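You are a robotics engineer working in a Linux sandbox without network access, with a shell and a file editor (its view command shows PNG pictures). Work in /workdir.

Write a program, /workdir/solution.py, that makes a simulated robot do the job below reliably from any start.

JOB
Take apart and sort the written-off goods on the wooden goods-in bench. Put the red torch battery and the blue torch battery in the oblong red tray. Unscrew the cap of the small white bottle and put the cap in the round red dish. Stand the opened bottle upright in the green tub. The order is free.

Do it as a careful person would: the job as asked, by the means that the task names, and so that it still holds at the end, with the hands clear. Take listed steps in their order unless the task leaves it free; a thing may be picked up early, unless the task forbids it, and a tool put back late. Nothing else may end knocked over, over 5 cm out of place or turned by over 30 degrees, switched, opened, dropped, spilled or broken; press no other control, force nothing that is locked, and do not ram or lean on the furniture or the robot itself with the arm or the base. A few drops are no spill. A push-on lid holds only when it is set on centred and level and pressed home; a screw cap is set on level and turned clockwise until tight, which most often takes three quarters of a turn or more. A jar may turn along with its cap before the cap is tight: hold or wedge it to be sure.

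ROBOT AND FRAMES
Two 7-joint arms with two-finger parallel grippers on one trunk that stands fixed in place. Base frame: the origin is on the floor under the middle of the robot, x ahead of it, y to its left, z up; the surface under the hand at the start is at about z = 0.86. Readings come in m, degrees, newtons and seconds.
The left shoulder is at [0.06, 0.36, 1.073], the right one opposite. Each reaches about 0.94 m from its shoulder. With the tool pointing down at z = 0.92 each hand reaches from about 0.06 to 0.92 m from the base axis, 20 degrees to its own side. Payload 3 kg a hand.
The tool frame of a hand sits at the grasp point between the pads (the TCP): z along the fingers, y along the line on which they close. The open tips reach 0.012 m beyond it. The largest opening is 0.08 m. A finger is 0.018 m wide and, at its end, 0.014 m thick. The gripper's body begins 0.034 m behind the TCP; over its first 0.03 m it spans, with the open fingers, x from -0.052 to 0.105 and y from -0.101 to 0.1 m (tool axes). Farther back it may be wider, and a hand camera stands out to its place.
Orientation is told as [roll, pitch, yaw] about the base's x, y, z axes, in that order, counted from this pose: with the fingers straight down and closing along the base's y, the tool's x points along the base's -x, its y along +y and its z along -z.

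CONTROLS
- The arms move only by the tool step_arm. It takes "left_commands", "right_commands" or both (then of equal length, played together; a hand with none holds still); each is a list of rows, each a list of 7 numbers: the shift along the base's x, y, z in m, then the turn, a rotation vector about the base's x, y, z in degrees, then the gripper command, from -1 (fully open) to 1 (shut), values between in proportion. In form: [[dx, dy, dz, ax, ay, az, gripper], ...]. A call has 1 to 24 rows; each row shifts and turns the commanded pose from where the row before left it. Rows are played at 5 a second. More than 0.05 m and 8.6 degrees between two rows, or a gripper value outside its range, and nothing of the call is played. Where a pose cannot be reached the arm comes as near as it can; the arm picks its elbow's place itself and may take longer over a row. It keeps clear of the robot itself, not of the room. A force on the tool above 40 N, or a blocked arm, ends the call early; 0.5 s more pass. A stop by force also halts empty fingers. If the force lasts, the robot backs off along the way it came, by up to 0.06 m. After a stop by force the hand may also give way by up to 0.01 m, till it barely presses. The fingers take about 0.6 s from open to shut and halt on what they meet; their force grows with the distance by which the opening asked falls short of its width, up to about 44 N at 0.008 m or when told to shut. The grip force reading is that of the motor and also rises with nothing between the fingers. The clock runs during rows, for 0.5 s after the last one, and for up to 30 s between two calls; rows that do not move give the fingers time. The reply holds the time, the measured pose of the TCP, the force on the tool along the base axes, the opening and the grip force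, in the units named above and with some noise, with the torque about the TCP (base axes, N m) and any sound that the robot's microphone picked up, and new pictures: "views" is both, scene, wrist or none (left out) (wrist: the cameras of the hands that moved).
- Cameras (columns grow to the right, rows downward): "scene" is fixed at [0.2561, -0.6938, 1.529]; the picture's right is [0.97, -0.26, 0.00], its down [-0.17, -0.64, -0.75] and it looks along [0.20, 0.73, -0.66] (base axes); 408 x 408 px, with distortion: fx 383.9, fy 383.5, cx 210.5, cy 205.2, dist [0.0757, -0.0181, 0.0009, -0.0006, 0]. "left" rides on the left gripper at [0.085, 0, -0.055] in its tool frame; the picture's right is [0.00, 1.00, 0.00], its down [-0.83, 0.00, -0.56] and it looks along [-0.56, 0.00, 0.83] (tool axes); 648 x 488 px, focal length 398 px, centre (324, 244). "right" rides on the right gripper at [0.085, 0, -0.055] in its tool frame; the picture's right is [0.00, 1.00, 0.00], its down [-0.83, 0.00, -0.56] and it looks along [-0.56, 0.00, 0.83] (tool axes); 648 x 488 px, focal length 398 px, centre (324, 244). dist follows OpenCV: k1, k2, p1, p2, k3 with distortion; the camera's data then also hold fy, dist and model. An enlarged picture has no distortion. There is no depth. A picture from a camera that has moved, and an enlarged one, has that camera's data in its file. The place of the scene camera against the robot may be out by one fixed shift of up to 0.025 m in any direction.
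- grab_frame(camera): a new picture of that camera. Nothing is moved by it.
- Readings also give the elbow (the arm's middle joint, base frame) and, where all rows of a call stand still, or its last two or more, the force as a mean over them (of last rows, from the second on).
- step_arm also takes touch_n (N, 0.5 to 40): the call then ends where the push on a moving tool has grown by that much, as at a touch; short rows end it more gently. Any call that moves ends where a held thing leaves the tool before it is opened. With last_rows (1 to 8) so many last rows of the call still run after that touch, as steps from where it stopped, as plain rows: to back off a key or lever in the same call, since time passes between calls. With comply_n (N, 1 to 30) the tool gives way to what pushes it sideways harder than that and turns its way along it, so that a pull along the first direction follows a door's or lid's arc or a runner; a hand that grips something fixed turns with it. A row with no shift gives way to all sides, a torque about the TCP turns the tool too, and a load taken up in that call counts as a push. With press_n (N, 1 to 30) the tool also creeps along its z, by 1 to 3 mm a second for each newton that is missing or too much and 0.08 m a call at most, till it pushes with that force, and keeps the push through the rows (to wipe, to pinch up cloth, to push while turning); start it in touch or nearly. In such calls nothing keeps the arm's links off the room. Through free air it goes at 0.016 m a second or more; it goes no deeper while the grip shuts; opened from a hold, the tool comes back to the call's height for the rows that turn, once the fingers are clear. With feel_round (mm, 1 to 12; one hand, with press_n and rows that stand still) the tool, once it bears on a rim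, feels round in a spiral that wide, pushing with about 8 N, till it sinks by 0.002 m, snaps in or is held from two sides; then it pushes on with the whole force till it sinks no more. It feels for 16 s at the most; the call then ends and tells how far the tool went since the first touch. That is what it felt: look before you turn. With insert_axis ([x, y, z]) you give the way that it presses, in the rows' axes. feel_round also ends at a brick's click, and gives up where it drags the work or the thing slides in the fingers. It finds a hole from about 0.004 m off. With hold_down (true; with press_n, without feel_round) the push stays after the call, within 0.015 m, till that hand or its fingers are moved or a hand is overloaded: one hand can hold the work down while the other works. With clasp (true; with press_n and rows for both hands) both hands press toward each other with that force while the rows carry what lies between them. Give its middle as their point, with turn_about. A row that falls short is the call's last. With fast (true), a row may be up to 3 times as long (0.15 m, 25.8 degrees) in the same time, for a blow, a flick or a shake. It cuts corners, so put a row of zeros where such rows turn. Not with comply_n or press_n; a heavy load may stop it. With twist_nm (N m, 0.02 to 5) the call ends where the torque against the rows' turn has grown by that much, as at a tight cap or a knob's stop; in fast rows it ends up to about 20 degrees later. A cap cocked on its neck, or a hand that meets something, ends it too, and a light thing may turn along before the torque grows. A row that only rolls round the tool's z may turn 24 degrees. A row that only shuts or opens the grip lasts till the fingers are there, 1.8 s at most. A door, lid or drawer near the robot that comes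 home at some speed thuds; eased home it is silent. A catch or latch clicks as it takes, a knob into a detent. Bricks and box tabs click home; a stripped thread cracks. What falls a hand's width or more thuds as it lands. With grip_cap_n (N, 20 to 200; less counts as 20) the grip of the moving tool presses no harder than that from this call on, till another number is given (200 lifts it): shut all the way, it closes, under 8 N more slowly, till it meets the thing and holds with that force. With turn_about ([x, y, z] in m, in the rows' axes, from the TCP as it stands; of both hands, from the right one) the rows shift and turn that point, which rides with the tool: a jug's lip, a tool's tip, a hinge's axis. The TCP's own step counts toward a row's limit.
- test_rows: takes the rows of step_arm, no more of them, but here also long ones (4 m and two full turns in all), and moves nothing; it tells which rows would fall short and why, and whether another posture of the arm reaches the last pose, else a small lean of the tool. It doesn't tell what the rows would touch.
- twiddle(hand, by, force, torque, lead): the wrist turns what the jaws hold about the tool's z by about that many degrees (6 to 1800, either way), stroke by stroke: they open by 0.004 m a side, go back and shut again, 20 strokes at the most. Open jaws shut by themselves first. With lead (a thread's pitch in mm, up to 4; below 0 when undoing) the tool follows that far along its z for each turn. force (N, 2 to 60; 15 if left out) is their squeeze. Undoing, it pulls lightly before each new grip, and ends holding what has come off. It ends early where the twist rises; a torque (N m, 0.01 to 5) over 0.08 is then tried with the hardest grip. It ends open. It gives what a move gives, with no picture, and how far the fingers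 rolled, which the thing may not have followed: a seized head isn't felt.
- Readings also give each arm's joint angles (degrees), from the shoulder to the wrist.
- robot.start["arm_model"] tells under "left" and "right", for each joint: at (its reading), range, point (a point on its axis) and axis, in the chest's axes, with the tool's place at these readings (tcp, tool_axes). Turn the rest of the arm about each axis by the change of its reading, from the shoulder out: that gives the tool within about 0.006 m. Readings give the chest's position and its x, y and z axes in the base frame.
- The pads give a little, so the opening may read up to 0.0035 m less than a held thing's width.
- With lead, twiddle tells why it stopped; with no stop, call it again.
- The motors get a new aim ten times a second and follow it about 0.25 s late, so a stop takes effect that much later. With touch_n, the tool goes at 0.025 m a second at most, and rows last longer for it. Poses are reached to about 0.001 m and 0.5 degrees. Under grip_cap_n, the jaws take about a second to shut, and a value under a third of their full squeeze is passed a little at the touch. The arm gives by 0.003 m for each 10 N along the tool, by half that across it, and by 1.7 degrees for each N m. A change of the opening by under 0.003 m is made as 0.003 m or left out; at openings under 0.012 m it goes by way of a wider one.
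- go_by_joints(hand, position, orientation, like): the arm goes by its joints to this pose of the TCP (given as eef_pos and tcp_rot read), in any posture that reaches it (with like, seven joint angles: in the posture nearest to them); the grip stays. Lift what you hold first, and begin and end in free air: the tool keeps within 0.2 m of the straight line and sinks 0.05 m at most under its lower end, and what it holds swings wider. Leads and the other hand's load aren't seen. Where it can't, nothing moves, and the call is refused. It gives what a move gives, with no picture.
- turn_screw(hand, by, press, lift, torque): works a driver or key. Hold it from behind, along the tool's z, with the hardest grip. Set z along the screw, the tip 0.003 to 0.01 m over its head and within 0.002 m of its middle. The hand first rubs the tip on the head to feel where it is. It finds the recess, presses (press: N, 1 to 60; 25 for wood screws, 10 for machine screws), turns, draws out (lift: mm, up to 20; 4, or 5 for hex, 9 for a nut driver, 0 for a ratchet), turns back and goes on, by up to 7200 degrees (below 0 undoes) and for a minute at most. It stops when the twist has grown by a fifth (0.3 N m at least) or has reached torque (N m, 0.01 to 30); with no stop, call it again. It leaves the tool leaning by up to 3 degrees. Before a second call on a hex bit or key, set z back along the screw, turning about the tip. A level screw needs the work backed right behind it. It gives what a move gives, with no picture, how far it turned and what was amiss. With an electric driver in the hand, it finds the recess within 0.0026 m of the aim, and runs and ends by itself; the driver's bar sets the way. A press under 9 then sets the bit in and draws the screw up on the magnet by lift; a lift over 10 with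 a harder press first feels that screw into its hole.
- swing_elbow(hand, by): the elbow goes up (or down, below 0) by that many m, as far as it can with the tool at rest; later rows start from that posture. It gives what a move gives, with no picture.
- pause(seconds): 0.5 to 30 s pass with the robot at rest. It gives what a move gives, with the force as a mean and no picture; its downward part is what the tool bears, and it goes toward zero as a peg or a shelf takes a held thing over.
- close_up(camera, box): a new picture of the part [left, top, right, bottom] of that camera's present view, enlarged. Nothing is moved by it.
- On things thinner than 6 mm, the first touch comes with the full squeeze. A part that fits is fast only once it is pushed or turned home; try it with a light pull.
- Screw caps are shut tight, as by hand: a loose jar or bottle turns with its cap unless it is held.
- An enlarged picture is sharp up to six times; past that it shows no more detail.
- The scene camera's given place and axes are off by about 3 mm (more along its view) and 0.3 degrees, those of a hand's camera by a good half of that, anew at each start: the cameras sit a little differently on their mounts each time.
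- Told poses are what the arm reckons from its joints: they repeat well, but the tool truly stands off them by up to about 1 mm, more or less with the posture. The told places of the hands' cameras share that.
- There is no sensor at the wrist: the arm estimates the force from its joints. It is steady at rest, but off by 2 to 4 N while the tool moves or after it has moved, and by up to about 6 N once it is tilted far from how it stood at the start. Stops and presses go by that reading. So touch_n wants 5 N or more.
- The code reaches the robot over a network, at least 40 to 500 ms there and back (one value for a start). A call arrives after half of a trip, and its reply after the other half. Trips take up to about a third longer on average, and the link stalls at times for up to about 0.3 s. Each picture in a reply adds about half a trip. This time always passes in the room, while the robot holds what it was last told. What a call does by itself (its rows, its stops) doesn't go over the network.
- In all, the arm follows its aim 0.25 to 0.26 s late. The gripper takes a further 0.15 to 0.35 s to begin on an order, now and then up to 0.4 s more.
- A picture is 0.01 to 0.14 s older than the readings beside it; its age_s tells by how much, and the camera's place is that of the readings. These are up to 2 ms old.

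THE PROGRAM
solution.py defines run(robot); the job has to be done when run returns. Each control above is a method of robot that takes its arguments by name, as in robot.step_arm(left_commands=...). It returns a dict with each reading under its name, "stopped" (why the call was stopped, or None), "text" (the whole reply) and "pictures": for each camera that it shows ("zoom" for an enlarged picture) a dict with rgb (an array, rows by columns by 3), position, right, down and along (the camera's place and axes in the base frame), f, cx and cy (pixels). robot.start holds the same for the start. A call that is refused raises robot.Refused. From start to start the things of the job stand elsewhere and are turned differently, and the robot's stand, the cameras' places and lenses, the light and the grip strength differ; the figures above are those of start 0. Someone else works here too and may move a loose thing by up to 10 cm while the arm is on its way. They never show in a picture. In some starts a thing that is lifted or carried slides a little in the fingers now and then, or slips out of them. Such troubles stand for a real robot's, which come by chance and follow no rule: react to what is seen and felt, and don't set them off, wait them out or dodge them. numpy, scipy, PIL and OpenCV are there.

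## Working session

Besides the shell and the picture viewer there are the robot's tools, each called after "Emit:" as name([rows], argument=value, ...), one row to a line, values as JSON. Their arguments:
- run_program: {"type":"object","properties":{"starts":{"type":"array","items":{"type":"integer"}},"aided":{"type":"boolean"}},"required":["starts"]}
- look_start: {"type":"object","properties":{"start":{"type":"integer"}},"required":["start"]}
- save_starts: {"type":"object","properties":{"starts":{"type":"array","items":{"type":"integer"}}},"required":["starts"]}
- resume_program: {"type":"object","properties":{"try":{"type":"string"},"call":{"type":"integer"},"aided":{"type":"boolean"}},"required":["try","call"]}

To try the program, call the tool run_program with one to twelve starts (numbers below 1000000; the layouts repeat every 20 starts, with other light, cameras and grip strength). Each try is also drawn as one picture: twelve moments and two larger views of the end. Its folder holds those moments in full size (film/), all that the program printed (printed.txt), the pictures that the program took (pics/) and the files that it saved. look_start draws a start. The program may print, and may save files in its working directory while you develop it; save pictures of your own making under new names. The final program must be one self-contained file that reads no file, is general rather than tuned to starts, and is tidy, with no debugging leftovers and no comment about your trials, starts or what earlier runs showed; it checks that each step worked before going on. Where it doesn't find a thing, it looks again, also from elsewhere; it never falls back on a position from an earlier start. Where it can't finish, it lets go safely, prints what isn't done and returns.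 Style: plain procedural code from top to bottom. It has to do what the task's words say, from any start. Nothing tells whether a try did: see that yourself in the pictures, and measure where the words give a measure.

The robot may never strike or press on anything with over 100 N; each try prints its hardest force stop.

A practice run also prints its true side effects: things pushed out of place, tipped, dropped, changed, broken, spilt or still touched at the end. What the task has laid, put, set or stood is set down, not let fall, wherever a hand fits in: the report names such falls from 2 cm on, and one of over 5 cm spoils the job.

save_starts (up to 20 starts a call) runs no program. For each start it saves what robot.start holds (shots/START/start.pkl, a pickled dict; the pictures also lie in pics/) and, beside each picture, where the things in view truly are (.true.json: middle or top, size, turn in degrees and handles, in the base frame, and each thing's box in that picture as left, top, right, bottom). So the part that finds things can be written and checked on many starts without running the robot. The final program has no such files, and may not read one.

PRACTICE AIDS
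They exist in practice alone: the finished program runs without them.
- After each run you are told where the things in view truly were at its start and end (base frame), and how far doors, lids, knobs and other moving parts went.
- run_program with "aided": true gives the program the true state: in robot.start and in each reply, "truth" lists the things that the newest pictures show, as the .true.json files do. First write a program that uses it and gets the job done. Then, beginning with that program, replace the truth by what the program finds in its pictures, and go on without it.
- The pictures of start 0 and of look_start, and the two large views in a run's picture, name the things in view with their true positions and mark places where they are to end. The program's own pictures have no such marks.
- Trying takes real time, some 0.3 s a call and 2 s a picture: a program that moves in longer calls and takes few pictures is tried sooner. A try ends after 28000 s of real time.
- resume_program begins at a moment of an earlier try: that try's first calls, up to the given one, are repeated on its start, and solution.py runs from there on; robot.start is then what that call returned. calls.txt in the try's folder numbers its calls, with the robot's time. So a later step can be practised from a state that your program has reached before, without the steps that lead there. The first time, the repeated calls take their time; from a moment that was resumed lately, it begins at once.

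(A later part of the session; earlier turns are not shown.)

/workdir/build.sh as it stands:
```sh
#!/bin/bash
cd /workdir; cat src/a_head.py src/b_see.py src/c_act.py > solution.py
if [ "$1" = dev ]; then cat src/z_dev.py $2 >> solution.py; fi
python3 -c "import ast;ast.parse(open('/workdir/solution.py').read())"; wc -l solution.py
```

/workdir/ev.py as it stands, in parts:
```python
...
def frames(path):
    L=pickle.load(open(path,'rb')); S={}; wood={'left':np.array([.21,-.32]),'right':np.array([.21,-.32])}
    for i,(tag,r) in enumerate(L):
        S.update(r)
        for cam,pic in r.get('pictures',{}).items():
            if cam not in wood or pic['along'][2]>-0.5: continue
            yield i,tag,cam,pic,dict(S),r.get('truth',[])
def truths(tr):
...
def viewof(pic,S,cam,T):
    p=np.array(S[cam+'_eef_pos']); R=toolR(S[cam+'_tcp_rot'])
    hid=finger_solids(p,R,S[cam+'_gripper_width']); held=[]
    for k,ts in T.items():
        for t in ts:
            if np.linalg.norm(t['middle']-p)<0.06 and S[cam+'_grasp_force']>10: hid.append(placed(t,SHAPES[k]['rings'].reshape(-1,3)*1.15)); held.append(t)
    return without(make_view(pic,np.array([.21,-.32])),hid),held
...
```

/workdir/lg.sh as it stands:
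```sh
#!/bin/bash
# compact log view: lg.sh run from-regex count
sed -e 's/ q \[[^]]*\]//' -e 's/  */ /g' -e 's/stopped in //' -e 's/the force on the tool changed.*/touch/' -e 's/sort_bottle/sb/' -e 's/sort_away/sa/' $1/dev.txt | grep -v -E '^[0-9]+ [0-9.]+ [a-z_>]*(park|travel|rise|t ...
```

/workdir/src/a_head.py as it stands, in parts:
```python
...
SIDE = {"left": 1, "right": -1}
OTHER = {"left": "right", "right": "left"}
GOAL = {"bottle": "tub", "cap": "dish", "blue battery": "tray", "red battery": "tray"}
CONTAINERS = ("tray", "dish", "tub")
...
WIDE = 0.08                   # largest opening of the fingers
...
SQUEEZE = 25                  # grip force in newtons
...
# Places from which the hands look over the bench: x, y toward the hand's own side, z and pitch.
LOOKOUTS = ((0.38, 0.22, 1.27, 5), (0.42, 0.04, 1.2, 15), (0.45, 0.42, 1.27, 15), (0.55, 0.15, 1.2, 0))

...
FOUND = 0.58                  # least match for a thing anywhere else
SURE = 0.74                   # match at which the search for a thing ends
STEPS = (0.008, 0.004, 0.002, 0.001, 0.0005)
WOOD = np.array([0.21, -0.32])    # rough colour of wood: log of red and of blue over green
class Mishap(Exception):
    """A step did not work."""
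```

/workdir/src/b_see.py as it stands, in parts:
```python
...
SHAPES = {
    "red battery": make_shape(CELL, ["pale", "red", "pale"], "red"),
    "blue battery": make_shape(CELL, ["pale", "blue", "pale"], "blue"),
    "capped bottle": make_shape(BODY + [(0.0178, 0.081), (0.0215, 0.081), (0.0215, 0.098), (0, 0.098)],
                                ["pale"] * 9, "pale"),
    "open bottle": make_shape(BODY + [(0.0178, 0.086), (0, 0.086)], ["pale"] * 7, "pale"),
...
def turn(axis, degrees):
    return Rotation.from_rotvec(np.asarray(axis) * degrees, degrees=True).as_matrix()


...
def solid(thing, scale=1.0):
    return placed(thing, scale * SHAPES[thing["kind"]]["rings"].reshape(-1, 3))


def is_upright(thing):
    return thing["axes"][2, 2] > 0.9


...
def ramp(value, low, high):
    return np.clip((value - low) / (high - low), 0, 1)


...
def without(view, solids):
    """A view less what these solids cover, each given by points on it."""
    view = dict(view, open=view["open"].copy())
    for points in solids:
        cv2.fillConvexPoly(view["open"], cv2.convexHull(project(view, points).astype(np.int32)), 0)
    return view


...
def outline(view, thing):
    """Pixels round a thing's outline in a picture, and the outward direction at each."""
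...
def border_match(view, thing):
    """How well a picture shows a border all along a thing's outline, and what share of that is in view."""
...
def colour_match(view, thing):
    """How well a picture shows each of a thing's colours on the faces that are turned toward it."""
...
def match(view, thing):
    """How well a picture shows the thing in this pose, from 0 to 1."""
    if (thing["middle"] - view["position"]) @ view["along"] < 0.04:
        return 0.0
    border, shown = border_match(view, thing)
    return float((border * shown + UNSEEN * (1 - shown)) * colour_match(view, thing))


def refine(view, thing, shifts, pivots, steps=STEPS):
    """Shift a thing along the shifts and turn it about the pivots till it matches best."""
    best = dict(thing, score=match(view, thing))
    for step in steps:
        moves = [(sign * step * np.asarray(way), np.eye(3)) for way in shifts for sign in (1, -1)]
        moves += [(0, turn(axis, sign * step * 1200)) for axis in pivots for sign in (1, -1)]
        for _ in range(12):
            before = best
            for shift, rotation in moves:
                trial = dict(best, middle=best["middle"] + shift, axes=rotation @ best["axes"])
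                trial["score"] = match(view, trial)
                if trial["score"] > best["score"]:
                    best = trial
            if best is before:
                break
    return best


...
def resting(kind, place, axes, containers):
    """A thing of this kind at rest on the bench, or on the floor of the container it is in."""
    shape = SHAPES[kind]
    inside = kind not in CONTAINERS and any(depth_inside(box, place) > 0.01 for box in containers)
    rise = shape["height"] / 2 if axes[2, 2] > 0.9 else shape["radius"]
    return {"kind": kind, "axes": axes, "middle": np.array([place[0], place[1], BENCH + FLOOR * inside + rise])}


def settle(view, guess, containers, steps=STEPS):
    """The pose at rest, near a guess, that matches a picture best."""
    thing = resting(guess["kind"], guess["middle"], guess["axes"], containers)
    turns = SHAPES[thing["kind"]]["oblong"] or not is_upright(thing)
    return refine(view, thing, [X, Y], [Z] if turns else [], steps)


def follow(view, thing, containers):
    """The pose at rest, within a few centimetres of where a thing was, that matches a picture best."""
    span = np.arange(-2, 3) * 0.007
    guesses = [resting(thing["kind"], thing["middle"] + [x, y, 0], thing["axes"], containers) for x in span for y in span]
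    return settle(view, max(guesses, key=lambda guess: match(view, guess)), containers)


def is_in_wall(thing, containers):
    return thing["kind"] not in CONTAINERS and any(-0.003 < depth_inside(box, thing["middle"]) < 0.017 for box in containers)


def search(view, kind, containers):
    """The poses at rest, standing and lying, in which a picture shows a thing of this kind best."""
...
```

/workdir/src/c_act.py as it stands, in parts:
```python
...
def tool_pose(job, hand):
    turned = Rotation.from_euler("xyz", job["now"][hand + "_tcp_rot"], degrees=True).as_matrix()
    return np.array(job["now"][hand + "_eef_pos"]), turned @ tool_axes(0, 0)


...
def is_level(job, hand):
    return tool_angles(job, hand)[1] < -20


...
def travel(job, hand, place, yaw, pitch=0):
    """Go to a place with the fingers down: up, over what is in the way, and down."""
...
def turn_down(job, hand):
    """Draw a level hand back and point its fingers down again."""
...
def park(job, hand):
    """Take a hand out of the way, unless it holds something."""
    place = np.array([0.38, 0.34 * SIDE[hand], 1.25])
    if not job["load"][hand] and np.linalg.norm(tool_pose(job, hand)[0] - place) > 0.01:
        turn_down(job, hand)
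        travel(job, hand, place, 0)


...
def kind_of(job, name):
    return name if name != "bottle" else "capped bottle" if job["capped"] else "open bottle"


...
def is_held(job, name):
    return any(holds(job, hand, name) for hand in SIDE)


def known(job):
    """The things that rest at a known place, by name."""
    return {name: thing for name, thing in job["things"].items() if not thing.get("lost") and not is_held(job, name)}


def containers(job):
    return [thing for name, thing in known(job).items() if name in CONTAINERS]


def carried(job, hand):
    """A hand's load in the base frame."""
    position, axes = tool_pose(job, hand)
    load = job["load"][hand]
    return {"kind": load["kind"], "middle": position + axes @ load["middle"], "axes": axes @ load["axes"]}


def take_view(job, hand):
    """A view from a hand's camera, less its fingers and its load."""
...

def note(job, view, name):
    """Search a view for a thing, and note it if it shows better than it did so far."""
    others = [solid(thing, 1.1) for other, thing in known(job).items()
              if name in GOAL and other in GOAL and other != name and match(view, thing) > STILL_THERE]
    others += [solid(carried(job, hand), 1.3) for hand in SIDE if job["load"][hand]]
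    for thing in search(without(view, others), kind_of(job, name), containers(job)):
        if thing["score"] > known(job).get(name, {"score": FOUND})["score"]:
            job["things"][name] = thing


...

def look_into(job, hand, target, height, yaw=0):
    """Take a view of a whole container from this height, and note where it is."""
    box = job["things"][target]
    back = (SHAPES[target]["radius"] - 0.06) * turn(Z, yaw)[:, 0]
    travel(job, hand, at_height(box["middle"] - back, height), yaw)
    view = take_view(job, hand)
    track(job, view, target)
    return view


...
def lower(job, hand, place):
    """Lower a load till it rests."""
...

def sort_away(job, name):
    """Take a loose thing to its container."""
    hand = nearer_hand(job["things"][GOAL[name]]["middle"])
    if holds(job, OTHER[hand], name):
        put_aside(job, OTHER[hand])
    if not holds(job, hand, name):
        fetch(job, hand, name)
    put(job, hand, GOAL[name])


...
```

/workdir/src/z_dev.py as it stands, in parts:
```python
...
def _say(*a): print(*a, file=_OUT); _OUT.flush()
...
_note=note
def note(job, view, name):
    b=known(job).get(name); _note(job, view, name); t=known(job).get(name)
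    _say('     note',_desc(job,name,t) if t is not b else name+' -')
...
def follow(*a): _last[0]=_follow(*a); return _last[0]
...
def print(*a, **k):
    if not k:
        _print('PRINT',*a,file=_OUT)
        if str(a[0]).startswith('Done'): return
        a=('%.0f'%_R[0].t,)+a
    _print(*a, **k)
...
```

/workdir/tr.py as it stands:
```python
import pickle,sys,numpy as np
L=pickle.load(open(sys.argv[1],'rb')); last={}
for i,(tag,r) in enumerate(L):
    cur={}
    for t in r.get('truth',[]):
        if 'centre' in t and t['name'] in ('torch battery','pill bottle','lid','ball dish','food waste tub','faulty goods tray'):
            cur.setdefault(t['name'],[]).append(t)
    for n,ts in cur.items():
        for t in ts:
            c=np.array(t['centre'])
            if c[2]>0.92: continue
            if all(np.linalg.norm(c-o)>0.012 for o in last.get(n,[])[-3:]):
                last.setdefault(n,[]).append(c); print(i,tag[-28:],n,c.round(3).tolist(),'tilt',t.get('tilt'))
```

```bash
cd /workdir && ./lg.sh runs/006_start4 'note' 100 | cut -c1-135
```

```text
 note tray [0.4265 0.2965 0.8825] U 0.85 err [-3 -3 0] tilt 0
 note tray -
 note dish -
 note dish [ 0.448 -0.2505 0.878 ] U 0.83 err [-2 0 0] tilt 0
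 note tub [ 0.622 -0.2515 0.89 ] U 0.61 
 note tub [ 0.618 -0.251 0.89 ] U 0.9 
 note bottle [ 0.4695 -0.051 0.909 ] U 0.95 err [ 0 -1 0] tilt 0
 note bottle [ 0.468 -0.051 0.909] U 0.96 err [-2 -1 0] tilt 0
 note blue battery [0.4895 0.108 0.8892] U 0.86 err [ 0 -2 -1] tilt 0
 note blue battery [0.4875 0.108 0.8892] U 0.97 err [-2 -2 -1] tilt 0
 note red battery [0.37 0.097 0.8892] U 0.68 err [ 0 -3 -1] tilt 0
 note red battery [0.368 0.0995 0.8892] U 0.72 err [-2 0 -1] tilt 0
 note tray -
 note tray -
 note dish -
 note dish -
 note tub -
 note tub -
 note bottle [ 0.47 -0.0515 0.909 ] U 0.97 err [ 0 -1 0] tilt 0
 note bottle -
 note blue battery -
 note blue battery -
 note red battery [0.37 0.099 0.8892] U 0.84 err [ 0 -1 -1] tilt 0
 note red battery [0.3685 0.0995 0.8892] U 0.87 err [-1 0 -1] tilt 0
18 35.8 sb>fetch>pick R [0.4704, -0.0507, 1.0674] yaw 0 F [0.9, 0.9, 1.3] w 0.0799 g 0.0 
 track bottle [ 0.4695 -0.051 0.909 ] U 0.96 err [ 0 -1 0] tilt 0 off 0.7
21 39.0 sb>fetch>pick R [0.4696, -0.0511, 1.0683] yaw 0 F [-0.3, 0.6, 1.5] w 0.07 g 0.2 
22 40.4 sb>fetch>pick R [0.4696, -0.0511, 0.9874] yaw 0 F [-2.0, -0.2, 1.1] w 0.07 g 0.1 
 track bottle [ 0.4705 -0.051 0.909 ] U 0.89 err [ 1 -1 0] tilt 0 off 1.0
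25 43.1 sb>fetch>pick R [0.4701, -0.0512, 0.9881] yaw 0 F [-1.3, -0.1, 0.8] w 0.07 g 0.0 
26 45.5 sb>fetch>pick R [0.4709, -0.0511, 0.9529] yaw 0 F [0.0, -0.4, 0.1] w 0.07 g 0.0 
 track bottle [ 0.472 -0.051 0.909] U 0.79 err [ 2 -1 0] tilt 0 off 1.5
29 49.7 pick>close_on_top>close_on R [0.4708, -0.0512, 0.9529] yaw 0 F [-0.1, -0.2, 0.0] w 0.0435 g 22.0 
35 63.4 sb>hand_over L [0.4709, 0.0096, 1.0547] yaw -54 F [4.1, 3.8, 2.8] w 0.0799 g 0.1 
36 64.4 sb>hand_over R [0.4698, -0.0516, 1.1238] yaw 0 F [0.9, -0.8, -0.4] w 0.0435 g 21.2 
37 67.7 sb>hand_over L [0.4704, -0.0491, 1.055] yaw -57 F [4.1, 3.3, 2.1] w 0.0799 g 0.1 
38 70.3 sb>hand_over>close_on L [0.4702, -0.0496, 1.055] yaw -135 F [2.5, 2.5, 2.3] w 0.0496 g 24.9 
40 72.8 sb>unscrew L [0.4702, -0.0496, 1.055] yaw -136 F [2.5, 2.4, 2.2] w 0.0496 g 24.8 
41 97.2 sb>unscrew R [0.4697, -0.0501, 1.1329] yaw -140 F [-0.7, -1.4, 0.5] w 0.0432 g 21.4 ## fingers rolled: -400.0 ## strokes: 3 STO
42 99.6 sb>unscrew R [0.4693, -0.0501, 1.164] yaw -140 F [1.1, -1.0, -0.1] w 0.0432 g 21.8 
 track dish [ 0.4485 -0.251 0.878 ] U 0.71 err [-1 -1 0] tilt 0 off 0.7
48 112.7 sa>put R [0.4485, -0.2504, 0.9922] yaw 0 F [1.3, -0.7, 0.8] w 0.0432 g 21.8 
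49 114.1 sa>put R [0.4488, -0.2516, 0.9513] yaw 0 F [0.5, -0.3, 0.9] w 0.0432 g 21.3 
 track dish [ 0.4475 -0.251 0.878 ] U 0.66 err [-2 -1 0] tilt 0 off 1.0
52 120.2 sa>put>lower R [0.4488, -0.2517, 0.8831] yaw 0 F [-1.6, 0.9, 0.8] w 0.0432 g 21.5 
53 121.8 sa>put>lower R [0.4487, -0.2505, 0.8775] yaw 0 F [-0.5, -0.1, 0.2] w 0.0432 g 21.9 
54 123.4 sa>put>let_go R [0.4487, -0.2507, 0.8775] yaw 0 F [-0.5, -0.1, 0.3] w 0.051 g 0.1 
55 125.4 sa>put>let_go R [0.4479, -0.2505, 0.9277] yaw 0 F [0.2, 0.3, 0.3] w 0.051 g 0.1 
 track dish [ 0.449 -0.251 0.878] U 0.79 err [-1 -1 0] tilt 0 off 1.5
 track cap [ 0.4497 -0.252 0.872 ] U 0.9 err [ 1 -1 -1] tilt 0 off 2.3
 in holder bottle [ 0.4701 -0.0512 1.0777] U 0.8 err [ 0 -1 3] tilt 0 axis [ 0. -0. 1.]
64 138.0 sb>take_top R [0.47, -0.0518, 1.1545] yaw 0 F [-0.9, -1.3, 1.8] w 0.07 g 0.1 
65 140.0 sb>take_top R [0.4698, -0.0508, 1.1267] yaw 0 F [-0.6, 0.4, -0.8] w 0.067 g 0.0 
66 142.8 take_top>close_on_top>close_on R [0.4699, -0.0507, 1.1269] yaw 0 F [-0.2, 0.2, -0.9] w 0.0367 g 22.9 
68 146.2 sb>release_body L [0.4702, -0.0497, 1.0554] yaw -90 F [3.4, 2.4, 2.6] w 0.0796 g 0.1 
 track tub [ 0.6185 -0.252 0.89 ] U 0.74 err [-1 -2 0] tilt 0 off 1.1
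76 162.2 sb>put R [0.6189, -0.2528, 1.0727] yaw 0 F [-0.6, -0.8, 1.2] w 0.0354 g 25.1 
77 163.6 sb>put R [0.6185, -0.2514, 1.0316] yaw 0 F [0.1, -1.6, 0.5] w 0.0354 g 24.9 
 track tub [ 0.618 -0.25 0.89 ] U 0.73 err [-2 0 0] tilt 0 off 2.1
80 169.6 sb>put>lower R [0.6185, -0.2513, 0.9651] yaw 0 F [0.0, 0.3, -0.9] w 0.0354 g 25.0 
81 172.0 sb>put>lower R [0.6184, -0.2519, 0.9594] yaw 0 F [-0.6, 1.2, -0.2] w 0.0354 g 24.9 STOP row 8 (right hand): touch
83 175.4 sb>put>let_go R [0.6184, -0.2519, 0.9593] yaw 0 F [-1.0, 1.2, -0.4] w 0.0524 g 0.0 
84 177.4 sb>put>let_go R [0.6184, -0.2518, 1.0086] yaw 0 F [1.0, -1.4, 0.3] w 0.0524 g 0.1 
 track tub [ 0.619 -0.2515 0.89 ] U 0.86 err [-1 -1 0] tilt 0 off 1.8
 track bottle [ 0.6207 -0.2519 0.907 ] U 0.84 err [ 2 -1 0] tilt 0 off 3.7
91 190.3 sa>fetch>pick L [0.4873, 0.1084, 1.0287] yaw 0 F [0.1, 0.3, 2.4] w 0.0796 g 0.0 
 track blue battery [0.489 0.1085 0.8892] U 0.94 err [-1 -1 -1] tilt 0 off 1.6
94 193.7 sa>fetch>pick L [0.4886, 0.1087, 1.0281] yaw 0 F [-1.0, 0.6, 1.0] w 0.0585 g 0.2 
95 195.1 sa>fetch>pick L [0.4893, 0.1083, 0.9487] yaw 0 F [-1.4, -0.3, 0.7] w 0.0585 g 0.0 
 track blue battery [0.489 0.1085 0.8892] U 0.84 err [-1 -1 -1] tilt 0 off 0.0
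98 197.8 sa>fetch>pick L [0.4892, 0.1084, 0.9488] yaw 0 F [-0.5, 0.1, 1.5] w 0.0585 g 0.0 
99 200.6 sa>fetch>pick L [0.4888, 0.1084, 0.8993] yaw 0 F [-0.7, 0.1, 0.9] w 0.0585 g 0.0 
 track blue battery [0.491 0.1085 0.8892] U 0.77 err [ 1 -1 -1] tilt 0 off 2.0
102 205.1 fetch>pick>close_on L [0.4889, 0.1084, 0.8996] yaw 0 F [-0.5, -0.1, 0.9] w 0.033 g 21.9 
 track tray [0.427 0.2985 0.8825] U 0.74 err [-3 -1 0] tilt 0 off 2.1
108 214.2 sa>put L [0.4429, 0.2995, 1.0194] yaw 0 F [-1.2, -0.8, -1.4] w 0.033 g 22.2 
109 215.6 sa>put L [0.4413, 0.2982, 0.9792] yaw 0 F [-0.3, -0.3, -0.9] w 0.033 g 21.8 
 track tray [0.449 0.2985 0.8825] U 0.62 err [19 -1 0] tilt 0 off 22.0
PRINT Mishap: the tray has moved.
 track tray [0.4275 0.2985 0.8825] U 0.64 err [-2 -1 0] tilt 0 off 21.5
116 223.1 sa>put L [0.4425, 0.2986, 1.0197] yaw 0 F [0.1, 0.7, -1.4] w 0.033 g 21.7 
117 224.5 sa>put L [0.4427, 0.2983, 0.9787] yaw 0 F [0.1, 1.0, -0.5] w 0.033 g 21.8 
 track tray [0.454 0.2985 0.8825] U 0.63 err [24 -1 0] tilt 0 off 26.5
PRINT Mishap: the tray has moved.
 track tray [0.435 0.2985 0.8825] U 0.65 err [ 5 -1 0] tilt 0 off 19.0
124 231.8 sa>put L [0.4508, 0.2985, 1.0201] yaw 0 F [-0.7, -0.3, 0.3] w 0.033 g 22.0 
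125 233.3 sa>put L [0.4496, 0.2992, 0.9791] yaw 0 F [-0.5, 0.1, -1.2] w 0.033 g 22.3 
 track tray [0.46 0.2985 0.8825] U 0.62 err [30 -1 0] tilt 0 off 25.0
PRINT Mishap: the tray has moved.
 track tray [0.439 0.299 0.8825] U 0.65 err [ 9 -1 0] tilt 0 off 21.0
132 240.6 sa>put L [0.4542, 0.2992, 1.0198] yaw 0 F [-0.2, 0.4, -0.9] w 0.033 g 22.0 
133 242.1 sa>put L [0.4538, 0.299, 0.979] yaw 0 F [-0.5, -0.4, -0.3] w 0.033 g 22.1 
 track tray [0.457 0.299 0.8825] U 0.62 err [27 -1 0] tilt 0 off 18.0
PRINT Mishap: the tray has moved.
 track tray [0.4375 0.299 0.8825] U 0.65 err [ 8 -1 0] tilt 0 off 19.5
140 249.5 sa>put L [0.4535, 0.299, 1.0208] yaw 0 F [0.4, -0.3, -1.2] w 0.033 g 22.3 
141 250.9 sa>put L [0.4518, 0.299, 0.9778] yaw 0 F [0.6, -0.9, -0.1] w 0.033 g 22.3 
 track tray [0.454 0.299 0.8825] U 0.63 err [24 -1 0] tilt 0 off 16.5
PRINT Mishap: the tray has moved.
 track FAILED tray [0.423 0.299 0.8825] U 0.64 err [-7 -1 0] tilt 0
```

```bash
cd /workdir && python3 - <<'E'
s=open('src/a_head.py').read()
s=s.replace('''SURE = 0.74                   # match at which the search for a thing ends
''','''SURE = 0.7                    # match at which the search for a thing ends
STICK = 3.0                   # gain in match for each metre that it takes to shift a fitted shape
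''')
open('src/a_head.py','w').write(s)
s=open('src/b_see.py').read()
s=s.replace('''if trial["score"] > best["score"]:''','''if trial["score"] > best["score"] + STICK * step:''')
old=s[s.index('    span = np.arange(-2, 3)'):s.index('def is_in_wall')]
new='''    span = np.arange(-2, 3) * 0.007
    guesses = [resting(thing["kind"], thing["middle"] + [x, y, 0], thing["axes"], containers) for x in span for y in span]
    merits = [match(view, guess) - STICK * np.linalg.norm(guess["middle"] - thing["middle"]) for guess in guesses]
    return settle(view, guesses[np.argmax(merits)], containers)


'''
s=s.replace(old,new)
open('src/b_see.py','w').write(s)
s=open('src/c_act.py').read()
s=s.replace('''back = (SHAPES[target]["radius"] - 0.06) * turn(Z, yaw)[:, 0]''','''back = (0.055 if target == "tray" else 0.0) * turn(Z, yaw)[:, 0]''')
open('src/c_act.py','w').write(s)
E
./build.sh dev
```

```text
1009 solution.py
```

Emit:
run_program(starts=[2,6,7], aided=true)

```text
start 2: the program ran to its end; ended at 393 s after 234 calls; force stops 0; side effects: none; picture: runs/007_start2/film.png
truly, at the start (base frame, m): torch battery middle [0.37, 0.05, 0.89], turned 180.0 degrees; faulty goods tray top [0.43, 0.25, 0.864], turned 180.0 degrees; torch battery middle [0.49, 0.06, 0.89], turned 180.0 degrees; pill bottle middle [0.47, -0.1, 0.908], turned 180.0 degrees; ball dish top [0.45, -0.3, 0.864], turned 180.0 degrees; food waste tub top [0.62, -0.3, 0.863], turned 180.0 degrees; food waste tub middle [0.62, -0.3, 0.89], turned 180.0 degrees; delivery note middle [0.65, 0.04, 0.86], turned -94.0 degrees; lid middle [0.47, -0.1, 0.95], turned 180.0 degrees; ball dish middle [0.45, -0.3, 0.878], turned 180.0 degrees; can press ram middle [0.669, -0.65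, 1.091], slid to 0.0 (shut 0.0, open 0.105); faulty goods tray middle [0.43, 0.25, 0.882], turned 180.0 degrees; rubber stamp middle [0.7, -0.15, 0.899], turned -90.0 degrees; can press lever middle [0.765, -0.674, 1.202], turned to 0.0 degrees (shut 0.0, open 135.0); empty carton middle [0.7, 0.42, 0.95], turned -87.0 degrees
truly, at the end (base frame, m): torch battery middle [0.29, 0.009, 0.89], turned 175.0 degrees; faulty goods tray top [0.43, 0.25, 0.864], turned 180.0 degrees; torch battery middle [0.442, 0.251, 0.894], turned -180.0 degrees; pill bottle middle [0.616, -0.302, 0.912], turned -162.0 degrees; ball dish top [0.45, -0.3, 0.864], turned 180.0 degrees; food waste tub top [0.62, -0.3, 0.863], turned 180.0 degrees; lid middle [0.446, -0.302, 0.873], turned -1.0 degrees; ball dish middle [0.45, -0.3, 0.878], turned 180.0 degrees; faulty goods tray middle [0.43, 0.25, 0.882], turned 180.0 degrees; food waste tub middle [0.62, -0.3, 0.89], turned 180.0 degrees
truly, parts that move: can press ram slides from 0 (shut) to 105 (open) mm: 0 at the start, 0 to 0 on the way, 0 at the end; can press lever turns from 0 (shut) to 135 (open) degrees: 0 at the start, 0 to 0 on the way, 0 at the end
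220 Mishap: the red battery is not where it was expected.
299 Mishap: the red battery slipped out of the left hand.
358 Mishap: the left hand did not get to [ 0.43  -0.272  1.032].
359 Mishap: the left hand did not get to [ 0.43  -0.272  1.032].
360 Mishap: the left hand did not get to [ 0.43  -0.272  1.032].
361 Mishap: the left hand did not get to [ 0.43  -0.272  1.032].
362 Mishap: the left hand did not get to [ 0.43  -0.272  1.032].
363 Mishap: the left hand did not get to [ 0.43  -0.272  1.032].
364 Mishap: the left hand did not get to [ 0.426 -0.208  1.15 ].
392 Not done: the red battery into the tray.

start 6: the program ran to its end; ended at 271 s after 175 calls; force stops 0; side effects: none; picture: runs/007_start6/film.png
truly, at the start (base frame, m): torch battery middle [0.47, 0.1, 0.89], turned 180.0 degrees; faulty goods tray top [0.53, 0.3, 0.864], turned 180.0 degrees; torch battery middle [0.59, 0.11, 0.89], turned 180.0 degrees; pill bottle middle [0.57, -0.05, 0.908], turned 180.0 degrees; ball dish top [0.55, -0.25, 0.864], turned 180.0 degrees; food waste tub top [0.72, -0.25, 0.863], turned 180.0 degrees; lid middle [0.57, -0.05, 0.95], turned 180.0 degrees; ball dish middle [0.55, -0.25, 0.878], turned 180.0 degrees; faulty goods tray middle [0.53, 0.3, 0.882], turned 180.0 degrees; food waste tub middle [0.72, -0.25, 0.89], turned 180.0 degrees; rubber stamp middle [0.8, -0.1, 0.899], turned -90.0 degrees; delivery note middle [0.75, 0.09, 0.86], turned -94.0 degrees
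truly, at the end (base frame, m): torch battery middle [0.545, 0.299, 0.894], turned 180.0 degrees; faulty goods tray top [0.53, 0.3, 0.864], turned 180.0 degrees; torch battery middle [0.486, 0.298, 0.894], turned 179.0 degrees; pill bottle middle [0.718, -0.251, 0.912], turned -164.0 degrees; ball dish top [0.55, -0.251, 0.864], turned -180.0 degrees; food waste tub top [0.72, -0.25, 0.863], turned 180.0 degrees; faulty goods tray middle [0.53, 0.3, 0.882], turned 180.0 degrees; lid middle [0.545, -0.253, 0.873], turned -12.0 degrees; ball dish middle [0.55, -0.251, 0.878], turned -180.0 degrees
173 Mishap: the blue battery slipped out of the left hand.

start 7: the program ran to its end; ended at 276 s after 176 calls; force stops 0; side effects: none; picture: runs/007_start7/film.png
truly, at the start (base frame, m): torch battery middle [0.47, 0.1, 0.89], turned 180.0 degrees; faulty goods tray top [0.53, 0.3, 0.864], turned -180.0 degrees; torch battery middle [0.59, 0.11, 0.89], turned 180.0 degrees; pill bottle middle [0.57, -0.05, 0.908], turned -180.0 degrees; ball dish top [0.55, -0.25, 0.864], turned 180.0 degrees; food waste tub top [0.72, -0.25, 0.863], turned -180.0 degrees; faulty goods tray middle [0.53, 0.3, 0.882], turned -180.0 degrees; ball dish middle [0.55, -0.25, 0.878], turned 180.0 degrees; lid middle [0.57, -0.05, 0.95], turned 180.0 degrees; food waste tub middle [0.72, -0.25, 0.89], turned -180.0 degrees; can press ram middle [0.769, -0.6, 1.091], slid to 0.0 (shut 0.0, open 0.105); empty carton middle [0.8, 0.47, 0.95], turned -87.0 degrees; delivery note middle [0.75, 0.09, 0.86], turned -94.0 degrees
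truly, at the end (base frame, m): torch battery middle [0.543, 0.301, 0.894], turned -180.0 degrees; faulty goods tray top [0.53, 0.3, 0.864], turned -180.0 degrees; torch battery middle [0.485, 0.302, 0.894], turned -178.0 degrees; pill bottle middle [0.721, -0.248, 0.912], turned -165.0 degrees; ball dish top [0.55, -0.25, 0.864], turned 180.0 degrees; food waste tub top [0.72, -0.25, 0.863], turned 180.0 degrees; faulty goods tray middle [0.53, 0.3, 0.882], turned -180.0 degrees; lid middle [0.55, -0.249, 0.873], turned -17.0 degrees; ball dish middle [0.55, -0.25, 0.878], turned 180.0 degrees
truly, parts that move: can press ram slides from 0 (shut) to 105 (open) mm: 0 at the start, 0 to 0 on the way, 0 at the end; can press lever turns from 0 (shut) to 135 (open) degrees: 0 at the start, 0 to 0 on the way, 0 at the end
161 Mishap: the blue battery is not where it was expected.
```

```bash
cd /workdir; sed -e 's/ q \[[^]]*\]//' -e 's/  */ /g' -e 's/sort_away/sa/' runs/007_start2/dev.txt | sed -n '/FAILED red/,$p' | cut -c1-150 | awk 'NR<=75'; python3 tr.py runs/007_start2/log.pkl | tail -8
```

```text
 track FAILED red battery [0.3705 0.05 0.8892] U 0.0 err [79 43 -1] tilt 0
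PRINT Mishap: the red battery is not where it was expected.
122 221.9 find>travel>rise L [0.3714, 0.0504, 0.9916] yaw 0 F [0.4, 1.2, 0.8] w 0.0601 g 0.1 
123 224.2 find>travel L [0.3295, 0.0502, 1.2098] yaw 0 F [0.1, -0.1, -0.1] w 0.08 g 0.1 
 note red battery -
126 228.1 find>travel L [0.3798, 0.2206, 1.271] yaw 0 F [0.0, 1.3, -0.2] w 0.08 g 0.0 
129 231.4 find>park>travel L [0.3802, 0.3394, 1.2497] yaw 0 F [0.9, -0.3, -0.2] w 0.08 g 0.0 
130 233.3 find>travel R [0.3802, -0.2195, 1.2696] yaw 0 F [2.3, -2.1, 0.7] w 0.08 g 0.1 
 note red battery [0.292 0.0075 0.8892] U 0.64 err [ 0 1 -1] tilt 0
 note red battery [0.289 0.005 0.8892] U 0.68 err [-3 -2 -1] tilt 0
133 237.0 find>park>travel R [0.3803, -0.3404, 1.2504] yaw 0 F [-0.8, -1.5, -0.4] w 0.08 g 0.1 
134 240.1 find>travel L [0.4192, 0.0389, 1.2007] yaw 0 F [-0.1, 1.3, 0.0] w 0.08 g 0.1 
137 244.6 find>park>travel L [0.3799, 0.3402, 1.2505] yaw 0 F [0.1, -0.2, 0.1] w 0.08 g 0.1 
138 247.5 find>travel R [0.4192, -0.04, 1.2008] yaw 0 F [0.1, -1.5, 2.0] w 0.08 g 0.0 
 note red battery -
 note red battery -
141 252.4 find>park>travel R [0.3797, -0.3385, 1.2502] yaw 0 F [-0.9, -1.7, 0.7] w 0.08 g 0.0 
142 254.0 find>travel L [0.4496, 0.42, 1.2707] yaw 0 F [-0.3, 0.2, 0.7] w 0.08 g 0.0 
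145 257.3 find>park>travel L [0.3797, 0.3406, 1.2493] yaw 0 F [0.9, 2.1, 0.4] w 0.08 g 0.0 
146 258.9 find>travel R [0.4494, -0.4203, 1.2703] yaw 0 F [-0.1, -0.8, 0.0] w 0.08 g 0.2 
 note red battery -
 note red battery -
149 262.4 find>park>travel R [0.3806, -0.3405, 1.2498] yaw 0 F [0.3, -2.9, 0.6] w 0.08 g 0.1 
150 264.9 find>travel L [0.5498, 0.1496, 1.2002] yaw 0 F [0.6, 0.7, 1.3] w 0.08 g 0.1 
153 269.0 find>park>travel L [0.3805, 0.3401, 1.2496] yaw 0 F [2.0, 0.7, -0.5] w 0.08 g 0.1 
154 271.5 find>travel R [0.5494, -0.149, 1.2003] yaw 0 F [0.3, -0.9, -0.8] w 0.08 g 0.1 
 note red battery -
 note red battery -
157 276.1 fetch>park>travel R [0.3802, -0.3399, 1.2503] yaw 0 F [1.3, -2.8, 0.5] w 0.08 g 0.0 
158 279.7 fetch>pick>travel L [0.2892, 0.005, 1.0284] yaw 0 F [1.3, 1.6, -0.4] w 0.08 g 0.0 
159 280.6 sa>fetch>pick L [0.2891, 0.005, 1.0284] yaw 0 F [0.8, 1.2, -0.2] w 0.08 g 0.1 
 track red battery [0.2925 0.0075 0.8892] U 0.86 err [ 1 1 -1] tilt 0 off 4.3
162 283.6 sa>fetch>pick L [0.2926, 0.0077, 1.0282] yaw 0 F [0.7, 0.3, -0.8] w 0.0601 g 0.0 
163 284.9 sa>fetch>pick L [0.2926, 0.0075, 0.9493] yaw 0 F [-0.3, -1.6, 0.8] w 0.0601 g 0.1 
 track red battery [0.293 0.008 0.8892] U 0.9 err [ 1 1 -1] tilt 0 off 0.7
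166 287.4 sa>fetch>pick L [0.2924, 0.0084, 0.9488] yaw 0 F [-0.4, -1.0, 0.5] w 0.0601 g 0.1 
167 290.1 sa>fetch>pick L [0.2938, 0.0084, 0.8993] yaw 0 F [0.4, -1.2, 1.3] w 0.0601 g 0.0 
 track red battery [0.293 0.008 0.8892] U 0.76 err [ 1 1 -1] tilt 0 off 0.0
170 294.2 fetch>pick>close_on L [0.2939, 0.0083, 0.8995] yaw 0 F [0.3, -1.0, 1.3] w 0.0328 g 25.8 
172 297.4 fetch>pick>rise L [0.2942, 0.009, 0.9996] yaw 0 F [0.7, 0.4, -1.3] w 0.014 g 0.1 STOP stopped in row 6 (left hand): the held thing left the 
PRINT Mishap: the red battery slipped out of the left hand.
174 301.5 find>travel L [0.3305, 0.0096, 1.2099] yaw 0 F [0.9, -0.3, 0.2] w 0.0796 g 0.1 
 note red battery [ 0.43 -0.272 0.8932] U 0.67 err [ 140 -281 3] tilt 0
177 305.6 find>travel L [0.379, 0.2198, 1.2696] yaw 0 F [0.2, 1.4, -0.1] w 0.0796 g 0.0 
180 308.9 find>park>travel L [0.3807, 0.3398, 1.2504] yaw 0 F [0.2, 0.1, -0.9] w 0.0796 g 0.1 
181 310.6 find>travel R [0.3793, -0.2197, 1.2703] yaw 0 F [0.0, -0.2, 0.3] w 0.08 g 0.1 
 note red battery -
 note red battery -
184 314.4 find>park>travel R [0.3805, -0.3403, 1.2501] yaw 0 F [1.0, 1.2, -0.4] w 0.08 g 0.2 
185 317.3 find>travel L [0.4201, 0.0393, 1.2001] yaw 0 F [-0.2, 1.2, -0.3] w 0.0796 g 0.1 
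188 321.8 find>park>travel L [0.3796, 0.3395, 1.251] yaw 0 F [-0.3, -0.3, -0.8] w 0.0796 g 0.0 
189 324.8 find>travel R [0.4199, -0.0398, 1.1997] yaw 0 F [0.5, -1.8, -0.8] w 0.08 g 0.1 
 note red battery -
 note red battery -
192 329.8 find>park>travel R [0.3798, -0.3406, 1.2504] yaw 0 F [0.1, -0.9, -0.7] w 0.08 g 0.1 
193 331.4 find>travel L [0.4508, 0.4201, 1.2701] yaw 0 F [0.1, 0.0, -0.3] w 0.0796 g 0.1 
196 334.5 find>park>travel L [0.3806, 0.3404, 1.2498] yaw 0 F [1.0, 0.2, 0.1] w 0.0796 g 0.1 
197 336.2 find>travel R [0.4499, -0.4206, 1.2704] yaw 0 F [-0.6, -1.5, -0.3] w 0.08 g 0.0 
 note red battery -
 note red battery -
200 339.8 find>park>travel R [0.3807, -0.3399, 1.2495] yaw 0 F [1.1, -1.8, -1.0] w 0.08 g 0.2 
201 342.3 find>travel L [0.5491, 0.1501, 1.1992] yaw 0 F [1.1, 0.0, -1.5] w 0.0796 g 0.1 
204 346.4 find>park>travel L [0.3798, 0.3406, 1.25] yaw 0 F [1.5, -1.4, 0.2] w 0.0796 g 0.0 
205 348.9 find>travel R [0.5496, -0.1497, 1.2008] yaw 0 F [0.6, -2.2, -0.6] w 0.08 g 0.0 
 note red battery -
 note red battery -
208 353.4 fetch>park>travel R [0.3806, -0.3405, 1.2494] yaw 0 F [1.5, -2.6, -1.1] w 0.08 g 0.1 
209 358.2 fetch>pick>travel L [0.4257, -0.208, 1.0549] yaw 0 F [-0.2, 0.4, 0.5] w 0.0796 g 0.1 
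PRINT Mishap: the left hand did not get to [ 0.43 -0.272 1.032].
210 359.1 fetch>pick>travel L [0.4258, -0.2075, 1.0548] yaw 0 F [-0.7, 0.1, 0.7] w 0.0796 g 0.0 
PRINT Mishap: the left hand did not get to [ 0.43 -0.272 1.032].
211 360.0 fetch>pick>travel L [0.4258, -0.2075, 1.0549] yaw 0 F [-0.6, 0.2, 0.6] w 0.0796 g 0.1 
PRINT Mishap: the left hand did not get to [ 0.43 -0.272 1.032].
212 360.9 fetch>pick>travel L [0.4258, -0.2075, 1.0548] yaw 0 F [-0.8, 0.0, 0.6] w 0.0796 g 0.0 
PRINT Mishap: the left hand did not get to [ 0.43 -0.272 1.032].
0 start food waste tub [0.62, -0.3, 0.89] tilt 0
0 start ball dish [0.45, -0.3, 0.878] tilt 0
0 start faulty goods tray [0.43, 0.25, 0.882] tilt 0
44 sort_away>put>lower lid [0.446, -0.301, 0.881] tilt 0
72 sort_bottle>put>lower pill bottle [0.616, -0.302, 0.918] tilt 0
104 sort_away>put>lower torch battery [0.442, 0.251, 0.903] tilt 1
119 sort_away>fetch>pick torch battery [0.312, 0.018, 0.891] tilt 1
120 sort_away>fetch>pick torch battery [0.292, 0.007, 0.89] tilt 0
```

```bash
cd /workdir && cat > crop.py <<'E'
# crop.py log kind from to : crops of the true thing with colour maps and the fit
import pickle,sys
exec(open('ev.py').read().split("if __name__")[0])
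ims=[]; kind=sys.argv[2]
for i,tag,cam,pic,S,tr in frames(sys.argv[1]):
    if not int(sys.argv[3])<=i<=int(sys.argv[4]): continue
    T=truths(tr); view,held=viewof(pic,S,cam,T); C=[T[c][0] for c in CONTAINERS if c in T]
    ts=[t for t in T.get(kind,[]) if t['middle'][2]<0.92 and (len(sys.argv)<6 or abs(t['middle'][1]-float(sys.argv[5]))<0.04)]
    if not ts: continue
    g=max((follow(view,dict(t,axes=turn(Z,a)@t['axes']),C) for t in ts for a in ([0] if is_upright(t) else range(0,360,30))),key=lambda g:g['score'])
    px,_=outline(view,g); c=px.mean(0); h=int(np.ptp(px,axis=0).max()*0.75)
    if c[0]<0 or c[1]<0 or c[0]>648 or c[1]>488: continue
    print(i,cam,pic['position'],round(g['score'],2),np.round(border_match(view,g),2),round(colour_match(view,g),2))
    M=np.array([[110/h,0,110-c[0]*110/h],[0,110/h,110-c[1]*110/h]])
    a=cv2.warpAffine(pic['rgb'],M,(220,220)); m=cv2.warpAffine((np.dstack([view['red']+view['pale'],view['green']+view['pale'],view['pale']+view['blue']]).clip(0,1)*255).astype(np.uint8),M,(220,220))
    for x,y in px@M[:,:2].T+M[:,2]: cv2.circle(m,(int(x),int(y)),1,(0,200,255),-1)
    ims.append(np.vstack([a,m]))
ims=ims[:14]
while len(ims)%7: ims.append(ims[0]*0)
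cv2.imwrite('v/m.png',np.vstack([np.hstack(ims[i:i+7]) for i in range(0,len(ims),7)])[...,::-1])
E
python3 crop.py runs/007_start2/log.pkl 'red battery' 0 207 0.02
```

```text
4 left [0.3004 0.2208 1.3309] 0.8 [0.8 1. ] 1.0
8 right [ 0.3002 -0.2201  1.3313] 0.88 [0.88 1.  ] 1.0
113 left [0.2886 0.2511 1.2032] 0.81 [0.81 1.  ] 1.0
117 left [0.2835 0.0466 1.0829] 0.87 [0.87 1.  ] 1.0
125 left [0.2448 0.0506 1.263 ] 0.23 [0.5 1. ] 0.46
128 left [0.3009 0.221  1.3316] 0.64 [0.79 0.61] 1.0
132 right [ 0.301  -0.2202  1.3316] 0.68 [0.87 0.6 ] 1.0
136 left [0.3513 0.0395 1.2739] 0.12 [0.5 0.8] 0.24
140 right [ 0.3519 -0.0404  1.2745] 0.35 [0.55 0.8 ] 0.67
161 left [0.2044 0.0054 1.0823] 0.86 [0.86 1.  ] 1.0
165 left [0.208  0.0071 1.0027] 0.9 [0.9 1. ] 1.0
169 left [0.2092 0.0081 0.9531] 0.77 [0.93 0.69] 1.0
176 left [0.2457 0.0093 1.2636] 0.17 [0.68 1.  ] 0.25
179 left [0.2995 0.2188 1.3301] 0.6 [0.76 0.55] 1.0
183 right [ 0.3003 -0.22    1.3316] 0.65 [0.86 0.54] 1.0
187 left [0.3523 0.0388 1.2734] 0.13 [0.43 0.79] 0.31
191 right [ 0.3522 -0.0405  1.2737] 0.38 [0.56 0.77] 0.74
```

View /workdir/v/m.png

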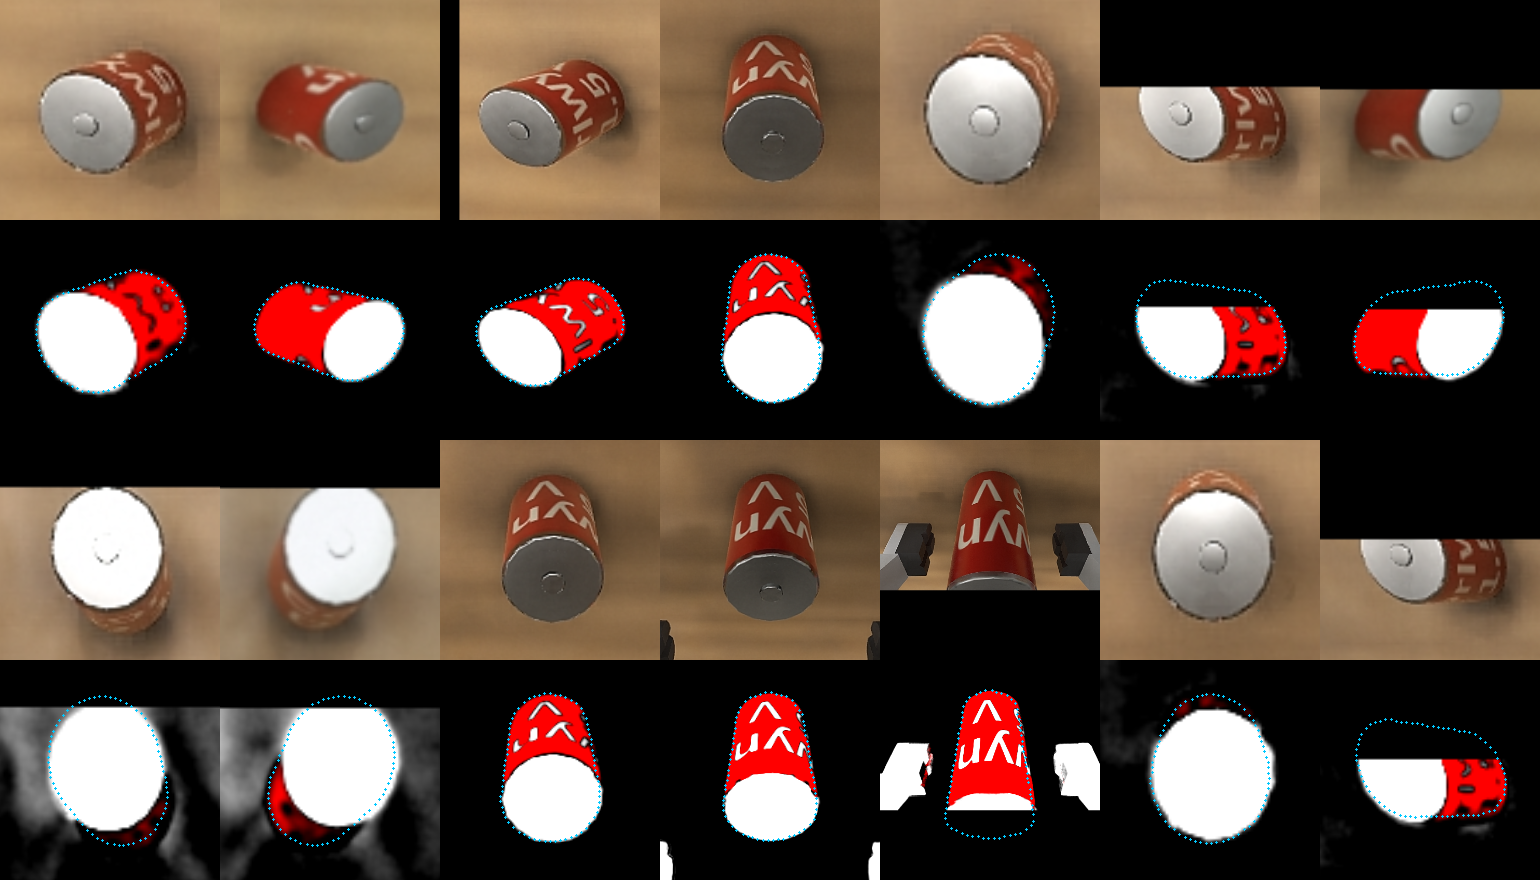

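```bash
cd /workdir && python3 - <<'E'
s=open('src/a_head.py').read()
s=s.replace("LOOKOUTS = ((0.38, 0.22, 1.27, 5), (0.42, 0.04, 1.2, 15), (0.45, 0.42, 1.27, 15), (0.55, 0.15, 1.2, 0))",
"LOOKOUTS = ((0.33, 0.22, 1.27, 8), (0.33, 0.05, 1.22, 8), (0.33, 0.45, 1.25, 8), (0.52, 0.2, 1.22, 0))")
open('src/a_head.py','w').write(s)
s=open('src/c_act.py').read()
s=s.replace("place = np.array([0.38, 0.34 * SIDE[hand], 1.25])","place = np.array([0.33, 0.42 * SIDE[hand], 1.25])")
old=s[s.index('def note('):s.index('def look_into')]
new='''def note(job, view, name, last):
    """Search a view for a thing, and note it if it shows better than so far. Far from its last place it counts less."""
    others = [solid(thing, 1.1) for other, thing in known(job).items()
              if name in GOAL and other in GOAL and other != name and match(view, thing) > 0.25]
    others += [solid(carried(job, hand), 1.3) for hand in SIDE if job["load"][hand]]
    for thing in search(without(view, others), kind_of(job, name), containers(job)):
        if last:
            thing["score"] -= 0.1 * ramp(np.linalg.norm((thing["middle"] - last["middle"])[:2]), 0.15, 0.3)
        if thing["score"] > known(job).get(name, {"score": FOUND})["score"]:
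            job["things"][name] = thing


def find(job, names):
    """Look from high up for those of these things whose place is not known, from more places if need be."""
    sought = {name: job["things"].get(name) for name in names if name not in known(job) and not is_held(job, name)}
    hands = [hand for hand in SIDE if not (job["load"][hand] and is_level(job, hand))]
    rounds = [[(hand, [x, y * SIDE[hand], z], pitch) for hand in hands] for x, y, z, pitch in LOOKOUTS]
    for x, y, _ in (last["middle"] for last in sought.values() if last):
        hand = max(hands, key=lambda hand: (bool(job["load"][hand]), SIDE[hand] * y))
        rounds.insert(0, [(hand, [np.clip(x - 0.1, 0.3, 0.55), SIDE[hand] * np.clip(SIDE[hand] * y + 0.12, 0, 0.45), 1.21], 5)])
    for lookouts in rounds:
        if all(known(job).get(name, {"score": 0})["score"] > SURE for name in sought):
            break
        views = []
        for hand, place, pitch in lookouts:
            park(job, OTHER[hand])
            turn_down(job, hand)
            travel(job, hand, np.array(place), 0, pitch)
            views.append(take_view(job, hand))
        for name, last in sought.items():
            for view in views:
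                note(job, view, name, last)
    for name in sought:
        if name not in known(job):
            raise Mishap(f"the {name} is not to be seen")


'''
s=s.replace(old,new)
open('src/c_act.py','w').write(s)
s=open('src/z_dev.py').read()
s=s.replace("def note(job, view, name):","def note(job, view, name, last):").replace("_note(job, view, name);","_note(job, view, name, last);")
open('src/z_dev.py','w').write(s)
E
cat > t_reach.py <<'E'
def _job(robot):
    return {"robot": robot, "now": dict(robot.start), "things": {}, "capped": True, "holding force": SQUEEZE,
           "opening": dict.fromkeys(SIDE, WIDE), "load": dict.fromkeys(SIDE), "wood": dict.fromkeys(SIDE, WOOD)}
def _test(robot):
    job=_job(robot)
    for h in SIDE: park(job,h)
    for h in SIDE:
        p=tool_pose(job,h)[0]
        for z,yaw in ((1.03,0),(1.03,90),(1.03,-90)) if h=='left' else ((1.07,0),):
            _say('MAP',h,z,yaw)
            for y in (0.6,0.3,0.1,-0.05,-0.12,-0.2,-0.28):
                line=''
                for x in (0.2,0.27,0.35,0.5,0.65,0.72,0.8,0.86):
                    r=robot.r.test_rows(**{h+'_commands':[[*map(float,np.array([x,y*SIDE[h],z])-p),0,0,yaw,-1]]})
                    t=r['text']; ok='short' not in t or 'no row' in t.lower() or 'none' in t.lower()
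                    if (x,y) in ((0.5,0.3),(0.5,-0.28),(0.2,-0.2)) and yaw==0 and h=='left': _say('TXT',x,y,t[:330])
                    line+=' ok' if ok else ' --'
                _say('MAP %5.2f'%y,line)
E
./build.sh dev t_reach.py
```

```text
1029 solution.py
```

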